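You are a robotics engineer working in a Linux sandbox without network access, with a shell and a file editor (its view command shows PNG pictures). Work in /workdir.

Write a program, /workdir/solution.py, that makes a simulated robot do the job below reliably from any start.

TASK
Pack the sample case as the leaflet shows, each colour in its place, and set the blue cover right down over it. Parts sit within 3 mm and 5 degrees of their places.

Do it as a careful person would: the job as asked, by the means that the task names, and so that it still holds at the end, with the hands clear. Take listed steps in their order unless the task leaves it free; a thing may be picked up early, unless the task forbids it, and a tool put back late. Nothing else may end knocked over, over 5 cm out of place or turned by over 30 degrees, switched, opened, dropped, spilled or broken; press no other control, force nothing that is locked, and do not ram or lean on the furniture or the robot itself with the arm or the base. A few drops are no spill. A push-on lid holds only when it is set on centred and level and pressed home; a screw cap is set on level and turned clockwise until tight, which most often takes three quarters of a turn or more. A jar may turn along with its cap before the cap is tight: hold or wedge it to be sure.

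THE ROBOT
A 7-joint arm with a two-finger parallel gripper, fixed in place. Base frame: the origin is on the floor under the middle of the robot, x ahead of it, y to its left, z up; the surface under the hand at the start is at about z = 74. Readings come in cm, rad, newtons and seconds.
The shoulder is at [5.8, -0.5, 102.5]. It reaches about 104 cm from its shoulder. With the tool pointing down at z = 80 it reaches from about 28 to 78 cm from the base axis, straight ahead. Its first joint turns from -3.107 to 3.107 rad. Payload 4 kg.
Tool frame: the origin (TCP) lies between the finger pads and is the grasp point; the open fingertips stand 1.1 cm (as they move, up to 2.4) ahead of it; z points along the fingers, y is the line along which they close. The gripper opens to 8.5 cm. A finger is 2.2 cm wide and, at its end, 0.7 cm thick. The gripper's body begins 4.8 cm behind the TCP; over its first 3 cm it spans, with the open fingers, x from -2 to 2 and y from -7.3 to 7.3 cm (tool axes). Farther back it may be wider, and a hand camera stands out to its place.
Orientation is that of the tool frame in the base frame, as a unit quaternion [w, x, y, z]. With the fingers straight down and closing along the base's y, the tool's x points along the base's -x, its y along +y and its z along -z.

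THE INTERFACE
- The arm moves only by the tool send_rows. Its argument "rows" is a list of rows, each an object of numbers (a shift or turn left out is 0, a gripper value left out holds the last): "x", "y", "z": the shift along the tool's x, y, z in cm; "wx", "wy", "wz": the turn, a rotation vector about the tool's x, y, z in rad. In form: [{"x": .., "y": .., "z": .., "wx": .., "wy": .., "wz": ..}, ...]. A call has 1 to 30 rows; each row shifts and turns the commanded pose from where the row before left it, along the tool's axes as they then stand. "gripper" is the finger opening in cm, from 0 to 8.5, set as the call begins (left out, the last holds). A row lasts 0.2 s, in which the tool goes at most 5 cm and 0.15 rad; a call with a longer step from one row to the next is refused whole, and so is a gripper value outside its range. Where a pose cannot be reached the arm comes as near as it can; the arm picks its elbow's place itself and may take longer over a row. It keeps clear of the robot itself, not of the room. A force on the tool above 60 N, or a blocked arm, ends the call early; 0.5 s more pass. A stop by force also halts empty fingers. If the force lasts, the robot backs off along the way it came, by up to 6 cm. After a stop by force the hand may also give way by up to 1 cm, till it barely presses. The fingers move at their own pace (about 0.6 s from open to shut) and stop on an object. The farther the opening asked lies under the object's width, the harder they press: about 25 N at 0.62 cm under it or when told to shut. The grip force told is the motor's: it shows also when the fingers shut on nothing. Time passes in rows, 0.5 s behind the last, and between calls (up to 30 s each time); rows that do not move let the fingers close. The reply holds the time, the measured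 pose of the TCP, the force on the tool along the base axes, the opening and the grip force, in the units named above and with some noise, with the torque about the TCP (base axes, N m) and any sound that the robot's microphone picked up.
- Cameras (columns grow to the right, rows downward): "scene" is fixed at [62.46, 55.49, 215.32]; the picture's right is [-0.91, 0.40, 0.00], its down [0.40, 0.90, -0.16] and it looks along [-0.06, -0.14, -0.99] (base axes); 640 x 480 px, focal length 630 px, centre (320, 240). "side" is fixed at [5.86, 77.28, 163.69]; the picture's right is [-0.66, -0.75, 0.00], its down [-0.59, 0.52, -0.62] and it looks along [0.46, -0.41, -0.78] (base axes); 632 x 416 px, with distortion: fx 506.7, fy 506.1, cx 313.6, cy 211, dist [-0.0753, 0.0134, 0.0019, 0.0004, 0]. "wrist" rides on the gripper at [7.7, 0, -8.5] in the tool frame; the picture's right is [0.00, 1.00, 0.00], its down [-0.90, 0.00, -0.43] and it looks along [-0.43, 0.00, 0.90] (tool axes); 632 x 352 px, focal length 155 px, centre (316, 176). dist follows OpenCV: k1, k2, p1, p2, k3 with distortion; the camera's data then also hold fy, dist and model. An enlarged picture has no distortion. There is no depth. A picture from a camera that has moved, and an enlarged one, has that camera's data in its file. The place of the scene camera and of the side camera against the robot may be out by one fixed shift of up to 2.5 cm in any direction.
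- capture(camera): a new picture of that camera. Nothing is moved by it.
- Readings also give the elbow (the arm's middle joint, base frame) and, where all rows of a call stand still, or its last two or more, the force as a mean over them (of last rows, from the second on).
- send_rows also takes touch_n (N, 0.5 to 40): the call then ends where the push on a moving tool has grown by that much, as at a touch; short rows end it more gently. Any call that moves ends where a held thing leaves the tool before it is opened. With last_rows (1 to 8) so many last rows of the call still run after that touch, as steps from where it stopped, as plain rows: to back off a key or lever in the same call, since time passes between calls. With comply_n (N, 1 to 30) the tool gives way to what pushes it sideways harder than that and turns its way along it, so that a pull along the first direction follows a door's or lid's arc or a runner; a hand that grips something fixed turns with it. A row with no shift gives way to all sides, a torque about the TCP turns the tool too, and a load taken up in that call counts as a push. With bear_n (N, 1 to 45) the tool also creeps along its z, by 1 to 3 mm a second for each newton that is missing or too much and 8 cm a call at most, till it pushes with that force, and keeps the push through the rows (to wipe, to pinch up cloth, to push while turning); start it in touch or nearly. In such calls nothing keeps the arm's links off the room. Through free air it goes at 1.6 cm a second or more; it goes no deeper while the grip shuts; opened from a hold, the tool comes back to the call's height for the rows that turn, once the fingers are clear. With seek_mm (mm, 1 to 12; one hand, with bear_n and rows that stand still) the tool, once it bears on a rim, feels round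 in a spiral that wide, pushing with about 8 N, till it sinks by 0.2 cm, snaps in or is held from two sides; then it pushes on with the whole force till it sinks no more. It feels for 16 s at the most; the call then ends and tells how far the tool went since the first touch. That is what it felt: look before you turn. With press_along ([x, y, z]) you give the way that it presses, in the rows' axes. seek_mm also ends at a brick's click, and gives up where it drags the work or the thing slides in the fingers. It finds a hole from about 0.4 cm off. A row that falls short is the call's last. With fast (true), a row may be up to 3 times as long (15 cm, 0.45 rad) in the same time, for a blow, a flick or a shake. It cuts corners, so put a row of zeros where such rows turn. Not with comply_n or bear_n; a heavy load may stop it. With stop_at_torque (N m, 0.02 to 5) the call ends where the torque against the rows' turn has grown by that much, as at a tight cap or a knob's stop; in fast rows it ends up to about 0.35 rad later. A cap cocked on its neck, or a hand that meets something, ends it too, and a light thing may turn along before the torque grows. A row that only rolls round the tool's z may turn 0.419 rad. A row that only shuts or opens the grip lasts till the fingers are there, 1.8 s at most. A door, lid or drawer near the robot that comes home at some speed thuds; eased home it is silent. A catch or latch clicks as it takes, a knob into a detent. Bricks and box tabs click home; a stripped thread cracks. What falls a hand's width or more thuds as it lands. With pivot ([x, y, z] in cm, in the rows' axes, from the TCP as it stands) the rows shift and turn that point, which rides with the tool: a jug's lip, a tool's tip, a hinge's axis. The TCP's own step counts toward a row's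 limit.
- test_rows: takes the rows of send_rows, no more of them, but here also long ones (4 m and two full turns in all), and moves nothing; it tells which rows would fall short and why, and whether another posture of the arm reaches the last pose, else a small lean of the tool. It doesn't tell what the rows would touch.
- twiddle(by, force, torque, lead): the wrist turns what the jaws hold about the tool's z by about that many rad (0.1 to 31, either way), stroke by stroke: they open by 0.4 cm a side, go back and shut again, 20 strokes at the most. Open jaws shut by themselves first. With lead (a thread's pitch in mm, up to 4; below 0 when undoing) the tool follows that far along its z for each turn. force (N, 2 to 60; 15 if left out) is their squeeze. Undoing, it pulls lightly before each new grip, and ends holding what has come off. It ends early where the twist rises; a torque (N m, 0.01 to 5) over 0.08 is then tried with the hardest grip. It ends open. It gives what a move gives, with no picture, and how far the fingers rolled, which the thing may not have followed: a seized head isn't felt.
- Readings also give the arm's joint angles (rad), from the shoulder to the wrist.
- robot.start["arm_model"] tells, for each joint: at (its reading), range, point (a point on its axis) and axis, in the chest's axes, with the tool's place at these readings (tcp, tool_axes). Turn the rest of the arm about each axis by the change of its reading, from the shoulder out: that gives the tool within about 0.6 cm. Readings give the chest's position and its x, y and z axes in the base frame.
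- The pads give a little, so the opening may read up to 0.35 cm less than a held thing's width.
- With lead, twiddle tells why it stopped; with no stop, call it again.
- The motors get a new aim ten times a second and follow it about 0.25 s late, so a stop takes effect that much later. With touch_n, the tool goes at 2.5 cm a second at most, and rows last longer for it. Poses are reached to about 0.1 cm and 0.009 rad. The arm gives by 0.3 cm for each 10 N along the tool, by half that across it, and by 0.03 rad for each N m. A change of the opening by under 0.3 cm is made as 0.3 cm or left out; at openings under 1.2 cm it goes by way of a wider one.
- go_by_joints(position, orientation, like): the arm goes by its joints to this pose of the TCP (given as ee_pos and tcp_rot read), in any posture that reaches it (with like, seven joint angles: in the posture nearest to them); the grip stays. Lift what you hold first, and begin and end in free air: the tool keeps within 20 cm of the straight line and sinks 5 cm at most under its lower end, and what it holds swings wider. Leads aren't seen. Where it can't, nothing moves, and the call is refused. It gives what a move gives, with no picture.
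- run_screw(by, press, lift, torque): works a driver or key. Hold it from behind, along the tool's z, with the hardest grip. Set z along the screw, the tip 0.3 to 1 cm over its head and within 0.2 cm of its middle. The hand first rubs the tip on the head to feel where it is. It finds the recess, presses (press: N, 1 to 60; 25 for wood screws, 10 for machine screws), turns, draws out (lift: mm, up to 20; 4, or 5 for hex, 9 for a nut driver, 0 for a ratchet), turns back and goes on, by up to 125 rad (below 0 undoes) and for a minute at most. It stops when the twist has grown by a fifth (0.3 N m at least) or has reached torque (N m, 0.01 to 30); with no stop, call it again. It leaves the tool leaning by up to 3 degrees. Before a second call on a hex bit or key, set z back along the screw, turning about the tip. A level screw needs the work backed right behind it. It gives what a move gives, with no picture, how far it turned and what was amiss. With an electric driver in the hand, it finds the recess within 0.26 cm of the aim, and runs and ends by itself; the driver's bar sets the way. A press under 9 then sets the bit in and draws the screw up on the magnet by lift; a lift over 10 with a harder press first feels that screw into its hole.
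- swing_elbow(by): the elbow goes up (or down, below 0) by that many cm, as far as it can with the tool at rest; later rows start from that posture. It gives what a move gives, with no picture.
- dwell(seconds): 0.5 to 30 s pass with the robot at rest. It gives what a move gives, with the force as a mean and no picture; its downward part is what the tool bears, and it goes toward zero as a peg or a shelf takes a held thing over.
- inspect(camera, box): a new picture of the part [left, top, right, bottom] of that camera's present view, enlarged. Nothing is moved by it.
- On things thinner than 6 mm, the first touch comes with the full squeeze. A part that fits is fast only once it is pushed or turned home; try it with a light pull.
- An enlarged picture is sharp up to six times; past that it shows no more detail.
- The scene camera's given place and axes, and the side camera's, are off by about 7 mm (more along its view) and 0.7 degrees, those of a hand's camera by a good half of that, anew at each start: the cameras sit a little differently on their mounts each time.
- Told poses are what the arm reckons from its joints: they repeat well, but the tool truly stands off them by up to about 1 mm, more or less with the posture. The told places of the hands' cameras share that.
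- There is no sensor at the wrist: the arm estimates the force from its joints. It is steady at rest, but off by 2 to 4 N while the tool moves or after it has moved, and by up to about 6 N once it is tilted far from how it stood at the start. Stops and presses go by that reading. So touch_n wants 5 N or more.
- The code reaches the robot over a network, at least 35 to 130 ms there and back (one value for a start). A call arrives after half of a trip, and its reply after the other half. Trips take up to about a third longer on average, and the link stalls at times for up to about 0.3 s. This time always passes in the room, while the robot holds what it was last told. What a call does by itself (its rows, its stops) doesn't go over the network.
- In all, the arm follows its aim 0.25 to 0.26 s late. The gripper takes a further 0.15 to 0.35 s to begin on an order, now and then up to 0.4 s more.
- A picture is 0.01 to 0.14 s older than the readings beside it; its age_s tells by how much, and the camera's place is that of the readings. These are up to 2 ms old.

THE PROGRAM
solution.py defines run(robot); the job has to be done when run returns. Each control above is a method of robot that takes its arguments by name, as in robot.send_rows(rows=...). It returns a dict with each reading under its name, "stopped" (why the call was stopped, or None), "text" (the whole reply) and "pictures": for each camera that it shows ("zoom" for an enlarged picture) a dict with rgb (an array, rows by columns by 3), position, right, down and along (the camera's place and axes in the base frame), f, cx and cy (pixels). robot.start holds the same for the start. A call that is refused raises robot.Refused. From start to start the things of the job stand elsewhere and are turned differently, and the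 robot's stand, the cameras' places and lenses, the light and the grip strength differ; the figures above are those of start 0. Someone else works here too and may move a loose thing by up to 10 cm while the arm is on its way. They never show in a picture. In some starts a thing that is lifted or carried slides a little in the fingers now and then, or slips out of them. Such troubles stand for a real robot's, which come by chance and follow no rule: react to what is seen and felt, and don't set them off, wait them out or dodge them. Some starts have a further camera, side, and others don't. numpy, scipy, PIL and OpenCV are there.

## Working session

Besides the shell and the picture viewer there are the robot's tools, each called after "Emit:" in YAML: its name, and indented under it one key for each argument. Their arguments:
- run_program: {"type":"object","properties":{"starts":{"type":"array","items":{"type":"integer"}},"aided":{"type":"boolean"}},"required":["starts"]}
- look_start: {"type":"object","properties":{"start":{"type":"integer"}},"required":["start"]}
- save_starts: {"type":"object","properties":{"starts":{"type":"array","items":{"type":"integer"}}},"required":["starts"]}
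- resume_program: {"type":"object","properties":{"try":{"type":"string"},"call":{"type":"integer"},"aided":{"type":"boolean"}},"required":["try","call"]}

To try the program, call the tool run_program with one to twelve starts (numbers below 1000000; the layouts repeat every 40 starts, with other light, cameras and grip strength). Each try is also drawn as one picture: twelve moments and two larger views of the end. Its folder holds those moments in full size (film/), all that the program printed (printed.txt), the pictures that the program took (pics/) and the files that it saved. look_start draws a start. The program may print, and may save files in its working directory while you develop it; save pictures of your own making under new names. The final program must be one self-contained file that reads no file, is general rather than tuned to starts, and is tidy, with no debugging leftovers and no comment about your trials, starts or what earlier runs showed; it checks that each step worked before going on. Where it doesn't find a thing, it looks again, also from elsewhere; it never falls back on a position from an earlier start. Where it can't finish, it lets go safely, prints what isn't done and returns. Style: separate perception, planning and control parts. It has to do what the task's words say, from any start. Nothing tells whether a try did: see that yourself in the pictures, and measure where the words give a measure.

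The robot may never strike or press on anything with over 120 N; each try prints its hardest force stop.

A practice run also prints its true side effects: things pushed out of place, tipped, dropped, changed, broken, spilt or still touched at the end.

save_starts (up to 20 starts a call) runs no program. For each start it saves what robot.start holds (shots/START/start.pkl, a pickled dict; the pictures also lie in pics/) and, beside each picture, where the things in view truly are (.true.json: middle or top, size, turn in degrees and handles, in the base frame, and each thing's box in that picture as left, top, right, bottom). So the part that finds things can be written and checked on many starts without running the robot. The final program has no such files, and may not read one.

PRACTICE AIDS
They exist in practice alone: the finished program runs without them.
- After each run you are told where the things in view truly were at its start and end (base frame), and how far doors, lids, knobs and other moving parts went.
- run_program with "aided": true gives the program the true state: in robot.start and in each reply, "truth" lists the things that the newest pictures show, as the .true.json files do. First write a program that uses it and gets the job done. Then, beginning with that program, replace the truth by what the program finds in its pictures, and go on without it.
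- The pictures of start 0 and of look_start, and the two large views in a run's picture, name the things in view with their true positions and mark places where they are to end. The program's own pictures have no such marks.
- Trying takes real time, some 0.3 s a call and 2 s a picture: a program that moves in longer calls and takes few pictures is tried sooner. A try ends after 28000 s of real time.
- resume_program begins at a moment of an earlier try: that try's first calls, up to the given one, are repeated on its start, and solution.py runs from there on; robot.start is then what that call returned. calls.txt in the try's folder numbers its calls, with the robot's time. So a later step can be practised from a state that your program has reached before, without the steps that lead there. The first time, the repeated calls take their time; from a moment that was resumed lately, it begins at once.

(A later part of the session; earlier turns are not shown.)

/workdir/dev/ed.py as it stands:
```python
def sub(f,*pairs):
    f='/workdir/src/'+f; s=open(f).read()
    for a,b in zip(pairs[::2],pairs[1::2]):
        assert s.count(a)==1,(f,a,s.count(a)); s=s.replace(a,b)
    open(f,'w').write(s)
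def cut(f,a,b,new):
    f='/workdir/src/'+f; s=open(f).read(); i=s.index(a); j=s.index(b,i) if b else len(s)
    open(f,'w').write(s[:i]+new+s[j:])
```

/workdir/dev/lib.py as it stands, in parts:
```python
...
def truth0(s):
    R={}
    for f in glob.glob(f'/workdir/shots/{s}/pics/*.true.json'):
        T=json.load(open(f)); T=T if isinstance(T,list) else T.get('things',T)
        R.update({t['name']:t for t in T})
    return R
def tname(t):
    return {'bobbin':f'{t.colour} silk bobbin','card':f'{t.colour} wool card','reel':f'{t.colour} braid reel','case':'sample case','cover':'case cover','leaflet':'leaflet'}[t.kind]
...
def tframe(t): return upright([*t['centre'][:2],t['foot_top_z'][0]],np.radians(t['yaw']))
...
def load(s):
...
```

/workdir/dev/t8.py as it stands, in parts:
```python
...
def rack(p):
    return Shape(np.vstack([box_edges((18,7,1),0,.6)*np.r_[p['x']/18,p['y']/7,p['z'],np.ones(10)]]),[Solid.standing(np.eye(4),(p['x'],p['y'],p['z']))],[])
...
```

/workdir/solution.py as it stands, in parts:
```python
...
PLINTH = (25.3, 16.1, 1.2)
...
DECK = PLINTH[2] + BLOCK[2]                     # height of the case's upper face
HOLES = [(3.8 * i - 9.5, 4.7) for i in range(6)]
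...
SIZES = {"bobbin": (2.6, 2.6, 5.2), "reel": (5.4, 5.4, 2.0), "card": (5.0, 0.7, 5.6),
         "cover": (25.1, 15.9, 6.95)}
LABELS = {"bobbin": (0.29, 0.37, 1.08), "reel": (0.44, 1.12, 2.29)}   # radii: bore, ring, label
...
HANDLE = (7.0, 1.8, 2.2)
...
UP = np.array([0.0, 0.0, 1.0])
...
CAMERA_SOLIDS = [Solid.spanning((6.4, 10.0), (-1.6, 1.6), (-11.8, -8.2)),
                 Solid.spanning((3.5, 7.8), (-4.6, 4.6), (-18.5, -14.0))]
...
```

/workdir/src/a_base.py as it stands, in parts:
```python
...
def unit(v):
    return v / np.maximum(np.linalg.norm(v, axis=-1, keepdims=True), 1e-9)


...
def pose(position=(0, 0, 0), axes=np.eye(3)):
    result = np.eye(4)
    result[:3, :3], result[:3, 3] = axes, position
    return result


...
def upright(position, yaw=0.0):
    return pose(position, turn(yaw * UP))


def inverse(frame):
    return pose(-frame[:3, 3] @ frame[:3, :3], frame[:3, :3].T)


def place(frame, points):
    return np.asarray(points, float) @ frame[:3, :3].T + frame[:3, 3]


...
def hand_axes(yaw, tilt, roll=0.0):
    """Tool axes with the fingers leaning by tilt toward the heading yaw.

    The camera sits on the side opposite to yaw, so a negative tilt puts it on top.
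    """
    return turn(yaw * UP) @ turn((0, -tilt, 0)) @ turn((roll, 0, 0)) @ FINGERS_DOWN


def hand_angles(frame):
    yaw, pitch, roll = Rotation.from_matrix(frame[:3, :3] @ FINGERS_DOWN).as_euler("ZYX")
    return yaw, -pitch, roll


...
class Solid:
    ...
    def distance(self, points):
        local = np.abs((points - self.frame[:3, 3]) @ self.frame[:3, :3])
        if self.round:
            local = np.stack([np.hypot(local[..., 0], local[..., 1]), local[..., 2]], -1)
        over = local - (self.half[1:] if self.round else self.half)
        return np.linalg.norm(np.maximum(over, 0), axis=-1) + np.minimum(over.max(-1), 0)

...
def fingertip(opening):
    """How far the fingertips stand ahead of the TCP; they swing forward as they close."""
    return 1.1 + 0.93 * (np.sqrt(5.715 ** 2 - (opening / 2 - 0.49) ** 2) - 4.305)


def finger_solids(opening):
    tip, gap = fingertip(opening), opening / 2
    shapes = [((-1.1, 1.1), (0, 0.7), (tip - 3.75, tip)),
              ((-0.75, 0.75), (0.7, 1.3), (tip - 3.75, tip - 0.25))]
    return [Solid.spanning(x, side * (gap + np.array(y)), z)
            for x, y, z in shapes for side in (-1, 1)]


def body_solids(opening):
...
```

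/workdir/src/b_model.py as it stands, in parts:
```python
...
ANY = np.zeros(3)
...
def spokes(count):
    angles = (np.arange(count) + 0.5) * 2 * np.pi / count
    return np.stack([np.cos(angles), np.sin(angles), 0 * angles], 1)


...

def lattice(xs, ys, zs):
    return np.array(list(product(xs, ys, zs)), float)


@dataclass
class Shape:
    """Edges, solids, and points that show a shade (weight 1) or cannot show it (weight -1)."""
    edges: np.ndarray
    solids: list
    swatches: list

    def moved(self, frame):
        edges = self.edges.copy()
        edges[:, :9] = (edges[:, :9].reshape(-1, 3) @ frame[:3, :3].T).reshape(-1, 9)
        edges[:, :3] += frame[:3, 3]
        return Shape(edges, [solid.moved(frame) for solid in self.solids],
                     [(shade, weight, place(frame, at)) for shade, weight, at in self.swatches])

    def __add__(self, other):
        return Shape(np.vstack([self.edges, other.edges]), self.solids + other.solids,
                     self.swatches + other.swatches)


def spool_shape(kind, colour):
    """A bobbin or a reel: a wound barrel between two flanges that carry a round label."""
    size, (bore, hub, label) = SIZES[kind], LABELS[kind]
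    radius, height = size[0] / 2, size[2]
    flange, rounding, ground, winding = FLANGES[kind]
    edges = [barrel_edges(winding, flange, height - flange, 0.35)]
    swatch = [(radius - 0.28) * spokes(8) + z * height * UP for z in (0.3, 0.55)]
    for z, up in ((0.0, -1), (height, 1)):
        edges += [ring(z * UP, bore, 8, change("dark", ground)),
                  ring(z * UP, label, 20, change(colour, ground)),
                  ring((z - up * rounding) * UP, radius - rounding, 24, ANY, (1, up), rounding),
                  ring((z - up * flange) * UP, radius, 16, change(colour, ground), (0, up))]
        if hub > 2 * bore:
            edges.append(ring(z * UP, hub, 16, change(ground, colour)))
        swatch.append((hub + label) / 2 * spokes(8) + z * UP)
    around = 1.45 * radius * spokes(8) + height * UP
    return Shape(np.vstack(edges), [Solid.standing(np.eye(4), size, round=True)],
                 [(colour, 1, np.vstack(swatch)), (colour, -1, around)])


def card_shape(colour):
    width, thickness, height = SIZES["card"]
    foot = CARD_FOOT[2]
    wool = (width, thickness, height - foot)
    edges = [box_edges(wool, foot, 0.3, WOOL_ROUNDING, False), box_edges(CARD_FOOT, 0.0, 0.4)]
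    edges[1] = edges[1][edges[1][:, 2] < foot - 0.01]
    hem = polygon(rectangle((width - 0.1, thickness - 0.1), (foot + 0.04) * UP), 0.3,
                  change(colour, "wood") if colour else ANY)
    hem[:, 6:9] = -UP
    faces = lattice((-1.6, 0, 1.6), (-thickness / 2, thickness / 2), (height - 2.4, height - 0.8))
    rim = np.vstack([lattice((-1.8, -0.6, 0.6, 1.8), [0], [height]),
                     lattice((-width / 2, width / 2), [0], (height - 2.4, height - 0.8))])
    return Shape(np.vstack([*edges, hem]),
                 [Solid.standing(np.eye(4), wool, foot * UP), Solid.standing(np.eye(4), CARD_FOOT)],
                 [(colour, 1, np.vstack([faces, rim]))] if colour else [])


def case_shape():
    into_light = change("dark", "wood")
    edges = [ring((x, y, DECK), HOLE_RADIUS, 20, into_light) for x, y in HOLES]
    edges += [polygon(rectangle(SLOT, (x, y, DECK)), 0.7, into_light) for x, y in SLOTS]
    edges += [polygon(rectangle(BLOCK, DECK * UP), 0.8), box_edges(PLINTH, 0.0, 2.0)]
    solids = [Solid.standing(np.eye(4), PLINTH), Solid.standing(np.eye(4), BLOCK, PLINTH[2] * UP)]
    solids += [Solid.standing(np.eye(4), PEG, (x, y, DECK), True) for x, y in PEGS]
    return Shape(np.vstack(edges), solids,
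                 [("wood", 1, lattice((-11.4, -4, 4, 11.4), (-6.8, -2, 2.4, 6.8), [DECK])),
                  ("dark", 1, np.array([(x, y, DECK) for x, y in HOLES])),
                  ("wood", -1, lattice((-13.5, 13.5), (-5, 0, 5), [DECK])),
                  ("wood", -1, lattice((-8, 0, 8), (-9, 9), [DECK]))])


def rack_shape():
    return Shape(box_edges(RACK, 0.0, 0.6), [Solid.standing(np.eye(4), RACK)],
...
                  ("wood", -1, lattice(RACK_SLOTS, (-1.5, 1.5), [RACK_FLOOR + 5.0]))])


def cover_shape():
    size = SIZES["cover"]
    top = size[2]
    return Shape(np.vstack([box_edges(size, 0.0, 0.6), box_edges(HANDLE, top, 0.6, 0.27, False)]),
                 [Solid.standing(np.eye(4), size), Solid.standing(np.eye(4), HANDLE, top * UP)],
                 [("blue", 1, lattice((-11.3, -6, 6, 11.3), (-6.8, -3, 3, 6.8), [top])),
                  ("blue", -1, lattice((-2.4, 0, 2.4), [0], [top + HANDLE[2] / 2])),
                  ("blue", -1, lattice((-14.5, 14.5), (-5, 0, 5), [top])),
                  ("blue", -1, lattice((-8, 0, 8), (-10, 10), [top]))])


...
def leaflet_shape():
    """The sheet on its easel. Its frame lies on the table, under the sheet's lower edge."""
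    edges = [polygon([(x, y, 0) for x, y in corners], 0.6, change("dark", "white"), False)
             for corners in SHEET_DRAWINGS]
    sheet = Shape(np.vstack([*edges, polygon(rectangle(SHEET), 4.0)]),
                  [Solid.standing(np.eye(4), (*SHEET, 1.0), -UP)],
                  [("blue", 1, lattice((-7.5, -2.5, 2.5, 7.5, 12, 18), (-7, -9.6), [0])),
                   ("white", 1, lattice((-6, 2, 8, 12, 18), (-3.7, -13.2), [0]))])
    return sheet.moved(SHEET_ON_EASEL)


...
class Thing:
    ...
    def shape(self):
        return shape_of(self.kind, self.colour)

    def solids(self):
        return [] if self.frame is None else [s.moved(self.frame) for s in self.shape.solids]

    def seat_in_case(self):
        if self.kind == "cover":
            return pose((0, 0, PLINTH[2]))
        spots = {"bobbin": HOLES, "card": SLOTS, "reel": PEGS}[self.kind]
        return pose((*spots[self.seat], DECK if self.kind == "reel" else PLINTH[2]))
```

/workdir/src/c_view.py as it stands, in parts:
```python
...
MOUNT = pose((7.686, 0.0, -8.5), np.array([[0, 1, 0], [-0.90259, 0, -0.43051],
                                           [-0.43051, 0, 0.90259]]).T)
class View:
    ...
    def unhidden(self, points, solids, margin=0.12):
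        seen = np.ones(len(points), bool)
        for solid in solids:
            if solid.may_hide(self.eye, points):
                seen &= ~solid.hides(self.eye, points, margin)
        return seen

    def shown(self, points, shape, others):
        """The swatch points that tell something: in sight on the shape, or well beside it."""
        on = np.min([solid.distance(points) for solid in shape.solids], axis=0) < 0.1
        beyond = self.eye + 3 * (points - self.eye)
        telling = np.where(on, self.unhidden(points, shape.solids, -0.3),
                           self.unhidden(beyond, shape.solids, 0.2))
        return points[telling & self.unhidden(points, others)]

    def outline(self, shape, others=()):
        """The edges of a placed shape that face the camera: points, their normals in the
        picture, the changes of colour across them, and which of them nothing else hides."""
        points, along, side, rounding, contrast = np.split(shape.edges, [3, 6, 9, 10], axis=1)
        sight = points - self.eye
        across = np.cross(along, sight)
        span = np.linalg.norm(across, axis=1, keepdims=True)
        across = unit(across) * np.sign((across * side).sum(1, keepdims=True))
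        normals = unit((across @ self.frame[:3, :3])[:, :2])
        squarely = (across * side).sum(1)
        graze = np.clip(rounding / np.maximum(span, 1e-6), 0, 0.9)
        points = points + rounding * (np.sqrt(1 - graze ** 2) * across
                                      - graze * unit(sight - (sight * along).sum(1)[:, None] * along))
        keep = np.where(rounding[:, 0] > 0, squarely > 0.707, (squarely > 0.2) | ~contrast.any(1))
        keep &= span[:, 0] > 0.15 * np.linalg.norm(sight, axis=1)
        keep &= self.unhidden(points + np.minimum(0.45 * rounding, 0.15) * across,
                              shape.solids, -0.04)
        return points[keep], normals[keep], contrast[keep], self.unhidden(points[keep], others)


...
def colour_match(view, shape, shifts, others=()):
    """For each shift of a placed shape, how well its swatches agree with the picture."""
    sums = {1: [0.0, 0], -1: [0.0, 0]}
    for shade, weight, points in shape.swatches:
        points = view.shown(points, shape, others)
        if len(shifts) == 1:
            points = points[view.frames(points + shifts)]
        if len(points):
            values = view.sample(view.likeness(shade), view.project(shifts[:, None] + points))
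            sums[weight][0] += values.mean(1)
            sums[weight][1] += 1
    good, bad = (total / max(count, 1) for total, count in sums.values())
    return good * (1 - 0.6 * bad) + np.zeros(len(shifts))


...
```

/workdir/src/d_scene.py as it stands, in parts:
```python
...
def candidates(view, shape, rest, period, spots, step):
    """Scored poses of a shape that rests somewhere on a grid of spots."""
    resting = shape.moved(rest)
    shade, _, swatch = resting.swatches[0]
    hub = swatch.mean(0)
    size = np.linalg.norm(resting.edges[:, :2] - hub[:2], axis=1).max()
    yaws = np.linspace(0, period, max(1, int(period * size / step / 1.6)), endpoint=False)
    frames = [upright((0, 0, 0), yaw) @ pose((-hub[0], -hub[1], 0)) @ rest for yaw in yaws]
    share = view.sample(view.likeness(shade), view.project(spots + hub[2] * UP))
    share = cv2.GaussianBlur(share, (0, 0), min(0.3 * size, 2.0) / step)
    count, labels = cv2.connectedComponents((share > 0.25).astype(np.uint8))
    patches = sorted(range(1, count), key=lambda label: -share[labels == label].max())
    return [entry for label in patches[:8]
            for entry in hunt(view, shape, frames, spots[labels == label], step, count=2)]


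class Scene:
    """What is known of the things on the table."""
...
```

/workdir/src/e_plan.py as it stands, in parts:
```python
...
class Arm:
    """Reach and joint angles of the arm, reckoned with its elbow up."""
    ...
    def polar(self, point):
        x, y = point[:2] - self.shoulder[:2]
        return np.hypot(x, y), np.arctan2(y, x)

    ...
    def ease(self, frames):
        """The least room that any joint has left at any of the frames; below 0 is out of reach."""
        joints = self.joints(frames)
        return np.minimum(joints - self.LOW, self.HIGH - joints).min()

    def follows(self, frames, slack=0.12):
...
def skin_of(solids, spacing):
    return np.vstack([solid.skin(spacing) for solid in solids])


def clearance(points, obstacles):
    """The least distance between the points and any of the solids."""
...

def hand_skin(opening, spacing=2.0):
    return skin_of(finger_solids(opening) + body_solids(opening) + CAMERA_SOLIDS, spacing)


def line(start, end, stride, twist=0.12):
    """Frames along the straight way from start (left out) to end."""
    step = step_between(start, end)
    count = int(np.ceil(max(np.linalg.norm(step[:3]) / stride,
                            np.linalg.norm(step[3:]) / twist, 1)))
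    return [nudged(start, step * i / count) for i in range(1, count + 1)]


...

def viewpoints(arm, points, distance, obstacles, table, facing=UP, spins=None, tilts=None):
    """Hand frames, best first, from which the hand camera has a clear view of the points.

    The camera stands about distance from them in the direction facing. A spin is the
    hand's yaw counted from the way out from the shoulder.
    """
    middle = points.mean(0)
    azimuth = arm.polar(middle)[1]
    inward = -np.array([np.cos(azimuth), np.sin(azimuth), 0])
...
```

```bash
cd /workdir && cat > dev/e1.py <<'E'
from ed import *
# swatches with normals
sub('b_model.py','''def lattice(xs, ys, zs):
    return np.array(list(product(xs, ys, zs)), float)
''','''def lattice(xs, ys, zs):
    return np.array(list(product(xs, ys, zs)), float)


def patch(points, normals=UP):
    """Swatch points with the normals of the face they lie on; zero for points beside a thing."""
    return np.hstack([points, np.broadcast_to(normals, np.shape(points))])


def carried(frame, rows, vectors):
    """Rows that begin with a point and further vectors, moved by frame."""
    rows, width = rows.copy(), 3 + 3 * vectors
    rows[:, :width] = (rows[:, :width].reshape(-1, 3) @ frame[:3, :3].T).reshape(-1, width)
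    rows[:, :3] += frame[:3, 3]
    return rows
''','''        edges = self.edges.copy()
        edges[:, :9] = (edges[:, :9].reshape(-1, 3) @ frame[:3, :3].T).reshape(-1, 9)
        edges[:, :3] += frame[:3, 3]
        return Shape(edges, [solid.moved(frame) for solid in self.solids],
                     [(shade, weight, place(frame, at)) for shade, weight, at in self.swatches])''',
'''        return Shape(carried(frame, self.edges, 2), [solid.moved(frame) for solid in self.solids],
                     [(shade, sign, carried(frame, at, 1)) for shade, sign, at in self.swatches])''',
'show a shade (weight 1) or cannot show it (weight -1)','show a shade (sign 1) or cannot show it (sign -1)',
'swatch = [(radius - 0.28) * spokes(8) + z * height * UP for z in (0.3, 0.55)]','swatch = [patch(radius * spokes(8) + z * height * UP, spokes(8)) for z in (0.35, 0.65)]',
'swatch.append((hub + label) / 2 * spokes(8) + z * UP)','swatch.append(patch((hub + label) / 2 * spokes(8) + z * UP, up * UP))',
'around = 1.45 * radius * spokes(8) + height * UP','around = patch(np.vstack([(radius + 0.6) * spokes(8) + z * UP for z in (0, height)]), ANY)')
cut('b_model.py','    faces = lattice((-1.6','    return Shape(np.vstack([*edges, hem])','''    swatch = [patch(lattice((-1.8, -0.6, 0.6, 1.8), [0], [height]))]
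    for side, heights in product((-1, 1), [(height - 2.8, height - 0.8)]):
        swatch += [patch(lattice((-1.7, 0, 1.7), [side * thickness / 2], heights), (0, side, 0)),
                   patch(lattice([side * width / 2], [0], heights), (side, 0, 0))]
''')
sub('b_model.py','np.vstack([faces, rim]))]','np.vstack(swatch))]',
'''[("wood", 1, lattice((-11.4, -4, 4, 11.4), (-6.8, -2, 2.4, 6.8), [DECK])),
                  ("dark", 1, np.array([(x, y, DECK) for x, y in HOLES])),
                  ("wood", -1, lattice((-13.5, 13.5), (-5, 0, 5), [DECK])),
                  ("wood", -1, lattice((-8, 0, 8), (-9, 9), [DECK]))])''',
'''[("wood", 1, patch(lattice((-11.4, -4, 4, 11.4), (-6.8, -2, 2.4, 6.8), [DECK]))),
                  ("dark", 1, patch([(x, y, DECK) for x, y in HOLES])),
                  ("wood", -1, surround(PLINTH, DECK))])''',
'''def case_shape():''','''def surround(size, height):
    x, y = size[0] / 2, size[1] / 2
    return patch(np.vstack([lattice((-x - 1.2, x + 1.2), (-0.6 * y, 0.6 * y), [height]),
                            lattice((-0.7 * x, 0, 0.7 * x), (-y - 1.2, y + 1.2), [height])]), ANY)


def case_shape():''',
'''[("wood", 1, lattice((-8, -4.5, -2, 2, 4.5, 8), (-3.3, 3.3), [RACK[2]])),
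                  ("wood", -1, lattice((-6, -2, 2, 6), (-5.0, 5.0), [RACK[2]])),
                  ("wood", -1, lattice(RACK_SLOTS, (-1.5, 1.5), [RACK_FLOOR + 5.0]))])''',
'''[("wood", 1, patch(lattice((-8, -4.5, -2, 2, 4.5, 8), (-3.3, 3.3), [RACK[2]]))),
                  ("wood", -1, patch(lattice(RACK_SLOTS, (-1.5, 1.5), [card_top]))),
                  ("wood", -1, surround(RACK, RACK[2]))])''','def rack_shape():\n','def rack_shape():\n    card_top = RACK_FLOOR + SIZES["card"][2]\n',
'''[("blue", 1, lattice((-11.3, -6, 6, 11.3), (-6.8, -3, 3, 6.8), [top])),
                  ("blue", -1, lattice((-2.4, 0, 2.4), [0], [top + HANDLE[2] / 2])),
                  ("blue", -1, lattice((-14.5, 14.5), (-5, 0, 5), [top])),
                  ("blue", -1, lattice((-8, 0, 8), (-10, 10), [top]))])''',
'''[("blue", 1, patch(lattice((-11.3, -6, 6, 11.3), (-6.8, -3, 3, 6.8), [top]))),
                  ("blue", -1, patch(lattice((-2.4, 0, 2.4), [0], [top + HANDLE[2]]))),
                  ("blue", -1, surround(size, top))])''',
'("blue", 1, lattice((-7.5, -2.5, 2.5, 7.5, 12, 18), (-7, -9.6), [0]))','("blue", 1, patch(lattice((-7.5, -2.5, 2.5, 7.5, 12, 18), (-7, -9.6), [0])))',
'("white", 1, lattice((-6, 2, 8, 12, 18), (-3.7, -13.2), [0]))','("white", 1, patch(lattice((-6, 2, 8, 12, 18), (-3.7, -13.2), [0])))')
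cut('c_view.py','    def shown(','    def outline(','''    def shown(self, swatch, shape, others):
        """The points of a swatch that tell something: in sight on the shape, or well beside it."""
        points, normals = swatch[:, :3], swatch[:, 3:]
        facing = (unit(self.eye - points) * normals).sum(1) > 0.3
        beyond = self.eye + 3 * (points - self.eye)
        telling = np.where(normals.any(1), facing & self.unhidden(points, shape.solids, -0.05),
                           self.unhidden(beyond, shape.solids, 0.2))
        return points[telling & self.unhidden(points, others)]

''')
sub('c_view.py','for shade, weight, points in shape.swatches:\n        points = view.shown(points,','for shade, sign, swatch in shape.swatches:\n        points = view.shown(swatch,','sums[weight][0] +=','sums[sign][0] +=','sums[weight][1] +=','sums[sign][1] +=')
sub('d_scene.py','hub = swatch.mean(0)','hub = swatch[:, :3].mean(0)')
cut('e_plan.py','def viewpoints(',None,'''def viewpoints(arm, points, distance, obstacles, floor, facing=UP, spin=np.pi):
    """Hand frames, best first, from which the hand camera has a clear view of the points.

    The camera is to stand about distance from them in the direction facing. spin is the
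    wanted yaw of the hand, counted from the way out from the shoulder.
    """
    middle = points.mean(0)
    azimuth = arm.polar(middle)[1]
    options = []
    for swivel, tilt, slope in product(np.radians(np.arange(-165, 166, 15)),
                                       np.radians(np.arange(-70, 31, 10)), (-0.65, -0.4, -0.15)):
        frame = pose(axes=hand_axes(azimuth + np.pi + swivel, tilt))
        sight = (frame @ MOUNT)[:3, :3] @ unit(np.array([0, slope, 1]))
        frame[:3, 3] = middle - distance * sight - place(frame, MOUNT[:3, 3])
        local = place(inverse(frame @ MOUNT), points)
        slopes = local[:, :2] / np.maximum(local[:, 2:], 1e-2)
        cut_off = (np.abs(slopes[:, 0]) > 1.5) | (slopes[:, 1] < -1.05) | (slopes[:, 1] > 0.14)
        options.append((3 * cut_off.mean() + np.linalg.norm(sight + facing)
                        + 0.3 * abs(np.pi + swivel - spin) + 0.2 * abs(slope + 0.4), frame))
    skin = hand_skin(8.5)
    for _, frame in sorted(options, key=lambda option: option[0]):
        shell = place(frame, skin)
        if (arm.ease(frame) > 0.05 and shell[:, 2].min() > floor
                and clearance(shell, obstacles) > 3.0):
            yield frame


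''')
sub('e_plan.py','def hand_skin(opening, spacing=2.0):','@cache\ndef hand_skin(opening, spacing=2.0):')
sub('e_plan.py','''        joints = self.joints(frames)
        return np.minimum(joints - self.LOW, self.HIGH - joints).min()
''','''        return self.eases(frames).min()

    def eases(self, frames):
        joints = self.joints(frames)
        return np.minimum(joints - self.LOW, self.HIGH - joints).min(1)
''')
E
python3 dev/e1.py
cat > src/f_grasp.py <<'E'
@dataclass(eq=False)
class Grasp:
    """A way to hold a thing. hand is the hand's frame in the thing's frame."""
    hand: np.ndarray
    contact: np.ndarray     # the point of the thing that lies between the pads
    width: float
    approach: float         # the opening on the way to the thing
    release: float          # the opening to let go with
    cost: float


# The turn of the hand about the thing's z, the width between the pads, the openings to come and
# to let go with, the heights of the contact with how far the fingertips pass it, and a cost.
GRIPS = {
    "bobbin": [(0, 2.6, 4.6, 3.3, ((4.0, 1.3), (4.0, 0.7), (3.7, 0.3)), 0.0)],
    "reel": [(0, 5.4, 7.2, 6.1, ((1.2, 0.8), (1.4, 0.6), (1.6, 0.4)), 0.0)],
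    "card": [(0, 0.7, 2.3, 1.25, ((4.7, 0.9), (4.8, 0.5)), 0.0),
             (np.pi / 2, 5.0, 6.6, 5.7, ((4.5, 1.0), (4.3, 0.4), (3.9, -0.4), (3.7, -0.7)), 3.0)],
    "cover": [(0, 1.8, 4.2, 3.2, ((8.2, 0.85), (8.45, 0.6), (8.6, 0.4)), 0.0),
              (np.pi / 2, 7.0, 8.5, 8.2, ((8.2, 0.85), (8.45, 0.6), (8.6, 0.4)), 0.6)]}
HOVER = 7.0


@cache
def grasps_of(kind):
    grasps = []
    for heading, width, approach, release, bites, cost in GRIPS[kind]:
        for (rank, (height, bite)), tilt in product(enumerate(bites), range(-70, 31, 5)):
            axes = hand_axes(heading, np.radians(tilt))
            tcp = height * UP - (fingertip(width) - bite) * axes[:, 2]
            grasps.append(Grasp(pose(tcp, axes), height * UP, width, approach, release,
                                cost + 0.35 * rank + (abs(tilt) / 40) ** 1.5 * (1 + (tilt > 0))))
    return sorted(grasps, key=lambda grasp: grasp.cost)


def equivalents(kind, frame, overturned=False):
    """The frames in which a thing looks just as it does in frame."""
    frames = [frame @ upright((0, 0, 0), yaw) for yaw in
              np.linspace(0, 2 * np.pi, 24 if kind in LABELS else 2, endpoint=False)]
    if overturned and kind in LABELS:
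        frames += [f @ pose(SIZES[kind][2] * UP, np.diag([1.0, -1, -1])) for f in frames]
    return frames


class Planner:
    """Chooses how to hold a thing so that it can be both picked up and set down."""

    def __init__(self, arm, scene):
        self.arm, self.scene = arm, scene

    def _room(self, hand, grasp, opening, thing_frame, thing):
        """The least gap that the fingers and the hand leave, on their way down and closing."""
        table, others = self.scene.table, self.scene.solids(thing)
        own = [solid.moved(thing_frame) for solid in thing.shape.solids]
        tips = place(hand, finger_skin(grasp.width))
        fingers, body = place(hand, finger_skin(opening)), place(hand, body_skin(opening))
        below = min(tips[:, 2].min() - table + 0.1, (body[:, 2].min() - table) / 3)
        if below < 0.3:
            return below - 0.3
        if thing.kind == "cover" and own[0].distance(tips).min() < 0.2:
            return -1.0
        beside = [solid for solid in others if solid.frame[2, 3] > table + DECK + 0.5]
        low = [solid for solid in others if solid.frame[2, 3] <= table + DECK + 0.5]
        falling = np.vstack([fingers + lift * UP for lift in (0, 1.5, 3)])
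        return min(clearance(np.vstack([tips, falling]), beside),
                   3 * clearance(np.vstack([tips, falling]), low) - 0.4,
                   clearance(np.vstack([body, body + HOVER * UP]), others + own) - 0.4)

    def best_stance(self, thing, grasp, frames, opening):
        """Of the thing's frames, the one where the hand takes the grasp most easily: cost, frame."""
        hands = np.array(frames) @ grasp.hand
        above = hands + pose(HOVER * UP) - np.eye(4)
        eases = np.minimum(self.arm.eases(hands), self.arm.eases(above))
        costs = (3 * np.maximum(0.3 - eases, 0) + 0.08 * np.abs(self.arm.joints(hands)[:, 6])
                 + 1.5 * np.arccos(np.clip(-hands[:, 2, 2], -1, 1)) ** 4 + 8 * hands[:, 2, 1] ** 2)
        best = np.inf, None
        for k in np.argsort(costs):
            if eases[k] > -0.1 and abs(hands[k, 2, 1]) < 0.3 and costs[k] < best[0]:
                room = self._room(hands[k], grasp, opening, frames[k], thing)
                cost = costs[k] + 1.2 * np.exp(-room / 0.5)
                if room > 0.05 and cost < best[0]:
                    best = cost, frames[k]
        return best

    def transfer(self, thing, goal, start=None):
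        """The cheapest way to bring a thing to goal: its cost, the grasp, and the two frames."""
        starts = equivalents(thing.kind, thing.frame if start is None else start, True)
        best = np.inf, None, None, None
        for grasp in grasps_of(thing.kind):
            if grasp.cost < best[0]:
                taking, taken = self.best_stance(thing, grasp, starts, grasp.approach)
                if grasp.cost + taking < best[0]:
                    setting, seated = self.best_stance(thing, grasp, equivalents(thing.kind, goal),
                                                       grasp.release)
                    if grasp.cost + taking + setting < best[0]:
                        best = grasp.cost + taking + setting, grasp, taken, seated
        return best


E
cat > dev/e2.py <<'E'
from ed import *
cut('e_plan.py','@cache\ndef hand_skin','def line(','''@cache
def finger_skin(opening):
    return skin_of(finger_solids(opening), 0.75)


@cache
def body_skin(opening):
    return skin_of(body_solids(opening) + CAMERA_SOLIDS, 1.6)


def hand_skin(opening):
    opening = round(opening, 1)
    return np.vstack([finger_skin(opening)[::3], body_skin(opening)])


''')
E
python3 dev/e2.py
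cat >> dev/lib.py <<'E'
ORDER={'bobbin':['blue','yellow','red','green','orange','purple'],'card':['brown','cream','teal','pink'],'reel':['green','red']}
def true_scene(s):
    TR=truth0(s); sc=Scene()
    for th in sc.things:
        if th.kind!='rack' and tname(th) in TR: th.frame=tframe(TR[tname(th)])
        if th.kind in ORDER: th.seat=ORDER[th.kind].index(th.colour)
    if sc.leaflet.frame is not None: sc.leaflet.frame=sc.leaflet.frame@pose((0,-9.55,0))
    P=np.array([c.frame[:3,3] for c in sc.parts if c.kind=='card' and c.frame is not None]); d=P[-1]-P[0]
    sc.rack.frame=upright([*P.mean(0)[:2],74],np.arctan2(d[1],d[0]))
    return sc,Arm(pickle.load(open(f'/workdir/shots/{s}/start.pkl','rb')))
E
cat > dev/t9.py <<'E'
from lib import *
for s in range(40):
    sc,arm=true_scene(s); pl=Planner(arm,sc); out=[]; t0=time.time()
    for th in sorted(sc.parts,key=lambda t:(list(PALETTE).index(t.kind),t.seat))+[sc.cover]:
        goal=sc.case.frame@th.seat_in_case()
        if th.frame is None: out.append('?'); th.frame=goal; continue
        if th is sc.cover: sc.things=[t for t in sc.things if not t.packed]
        c,g,a,b=pl.transfer(th,goal)
        out.append('XX' if g is None else f"{round(np.degrees(hand_angles(g.hand)[1]))}{'e' if abs(g.hand[0,1])>.5 else ''}"+(f'({c:.0f})' if c>2.5 else ''))
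        th.frame=goal; th.packed=True
    print(s,'' if sc.leaflet.frame is not None else 'noleaf',' '.join(out[:6]),'|',' '.join(out[6:10]),'|',' '.join(out[10:12]),'|',out[12],f'  {time.time()-t0:.0f}s')
E
export OMP_NUM_THREADS=1; time python3 dev/t9.py
```

```text
0 noleaf 0 0 0 5 0 -5 | 0 0 5 0 | 15 0 | -25   4s
1 noleaf -15 0 0 -5 0 -5 | 0 0 0 0 | 0 5 | -50(6)   4s
2 noleaf 0 -25 0 0 -25 0 | 0 0 0 0 | 10 0 | -35   4s
3 noleaf -20 -20 -15 -15 -20 -10 | -25 -20 -10 -5 | 0 0 | -50(5)   4s
4 noleaf 0 0 5 0 0 5 | 0 0 0 0 | 10 0 | -30   4s
5 noleaf -10 -10 -10 0 0 0 | -5 0 0 0 | 5 0 | -30e   3s
6 noleaf -5 0 0 5 0 0 | 0 0 0 0 | 0 0 | -35(3)   4s
7 noleaf 0 0 5 0 0 0 | 0 0 0 0 | 10 0 | -15   4s
8 noleaf 0 0 0 0 -30 -10 | 0 0 0 0 | 0 5 | -25   4s
9 noleaf 5 0 0 0 0 0 | 0 0 0 0 | 0 -10 | -15e   4s
10 noleaf 0 -15 0 -10 -15 0 | 0 0 0 0 | 0 10 | XX   4s
11 noleaf 0 0 -5 0 0 0 | 0 0 0 0 | 0 5 | -55(6)   4s
12 noleaf 0 0 0 0 5 0 | 0 0 0 0 | 10 0 | -15   4s
13 noleaf -10 -15 0 0 -35 0 | 0 0 0 0 | -5 0 | -40(3)   3s
14 noleaf -15 -5 0 0 0 0 | 0 0 0 0 | 0 0 | -35(3)   3s
15 noleaf 0 0 5 0 0 5 | 0 0 0 0 | 10 0 | -10   4s
16 noleaf -10 0 0 0 0 -15 | 0 0 0 0 | 0 5 | -30e   3s
17 noleaf 0 -10 0 0 0 0 | 0 0 0 0 | 5 0 | -20e   3s
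18 noleaf 0 0 10 0 0 -5 | 0 0 0 0 | 0 10 | -30   4s
19  0 0 0 0 -5 -5 | 0 0 0 0 | 15 15 | 20e   5s
20 noleaf -5 0 -10 0 0 -5 | 0 0 0 0 | 5 0 | -60(8)   3s
21 noleaf -5 -10 0 0 0 0 | 0 0 0 0 | 5 0 | -35   4s
22 noleaf 0 0 -5 0 0 0 | 0 0 0 0 | 0 5 | -25e   3s
23  0 -25 0 0 0 0 | 0 0 0 0 | 0 0 | -15e   4s
24 noleaf 0 0 5 0 0 0 | 0 0 5 0 | 0 5 | -25   4s
25 noleaf -10 -10 -5 0 0 0 | -10 -5 0 0 | -5 -5 | -45e(4)   4s
26 noleaf -15 -40(3) -10 -5 -5 0 | -15 -10 -5 -5 | -10 0 | -50(6)   4s
27 noleaf 0 -30 0 0 0 -5 | 0 0 0 0 | 0 -10 | -60e(8)   4s
28 noleaf -20 -20 -30 -15 -15 -10 | -25 -20 -10 -5 | 5 -5 | -45e(6)   5s
29 noleaf 0 0 0 0 0 -5 | 0 0 0 0 | 5 0 | -25   4s
30 noleaf 0 0 -5 -30 -10 -15 | 0 0 0 0 | 0 -15 | -40e(4)   4s
31 noleaf 0 0 0 0 0 0 | 0 0 0 0 | 0 -15 | 0   3s
32 noleaf -10 -10 -10 -10 -5 -5 | 0 0 0 0 | -5 0 | -15   6s
33  0 0 -15 0 0 0 | 0 0 0 0 | 0 0 | -15e   4s
34 noleaf -20 0 -5 -20 0 0 | 0 0 0 0 | 0 0 | -45e(5)   4s
35 noleaf 0 0 0 -15 0 0 | 0 -5 -10 -15 | 5 0 | -40e(3)   4s
36 noleaf -5 0 0 0 0 0 | 0 0 0 0 | 0 -5 | -15   5s
37 noleaf -15 -20 -5 0 -15 0 | -20 -20 -20 -25 | -5 0 | -50(5)   3s
38 noleaf 0 0 0 5 0 -10 | 0 0 0 0 | 0 0 | -35e(4)   4s
39 noleaf -15 0 0 -20 -15 -20 | 0 0 0 0 | -5 -20 | -55e(7)   3s
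real	2m38.088s
user	2m37.788s
sys	0m0.132s
```

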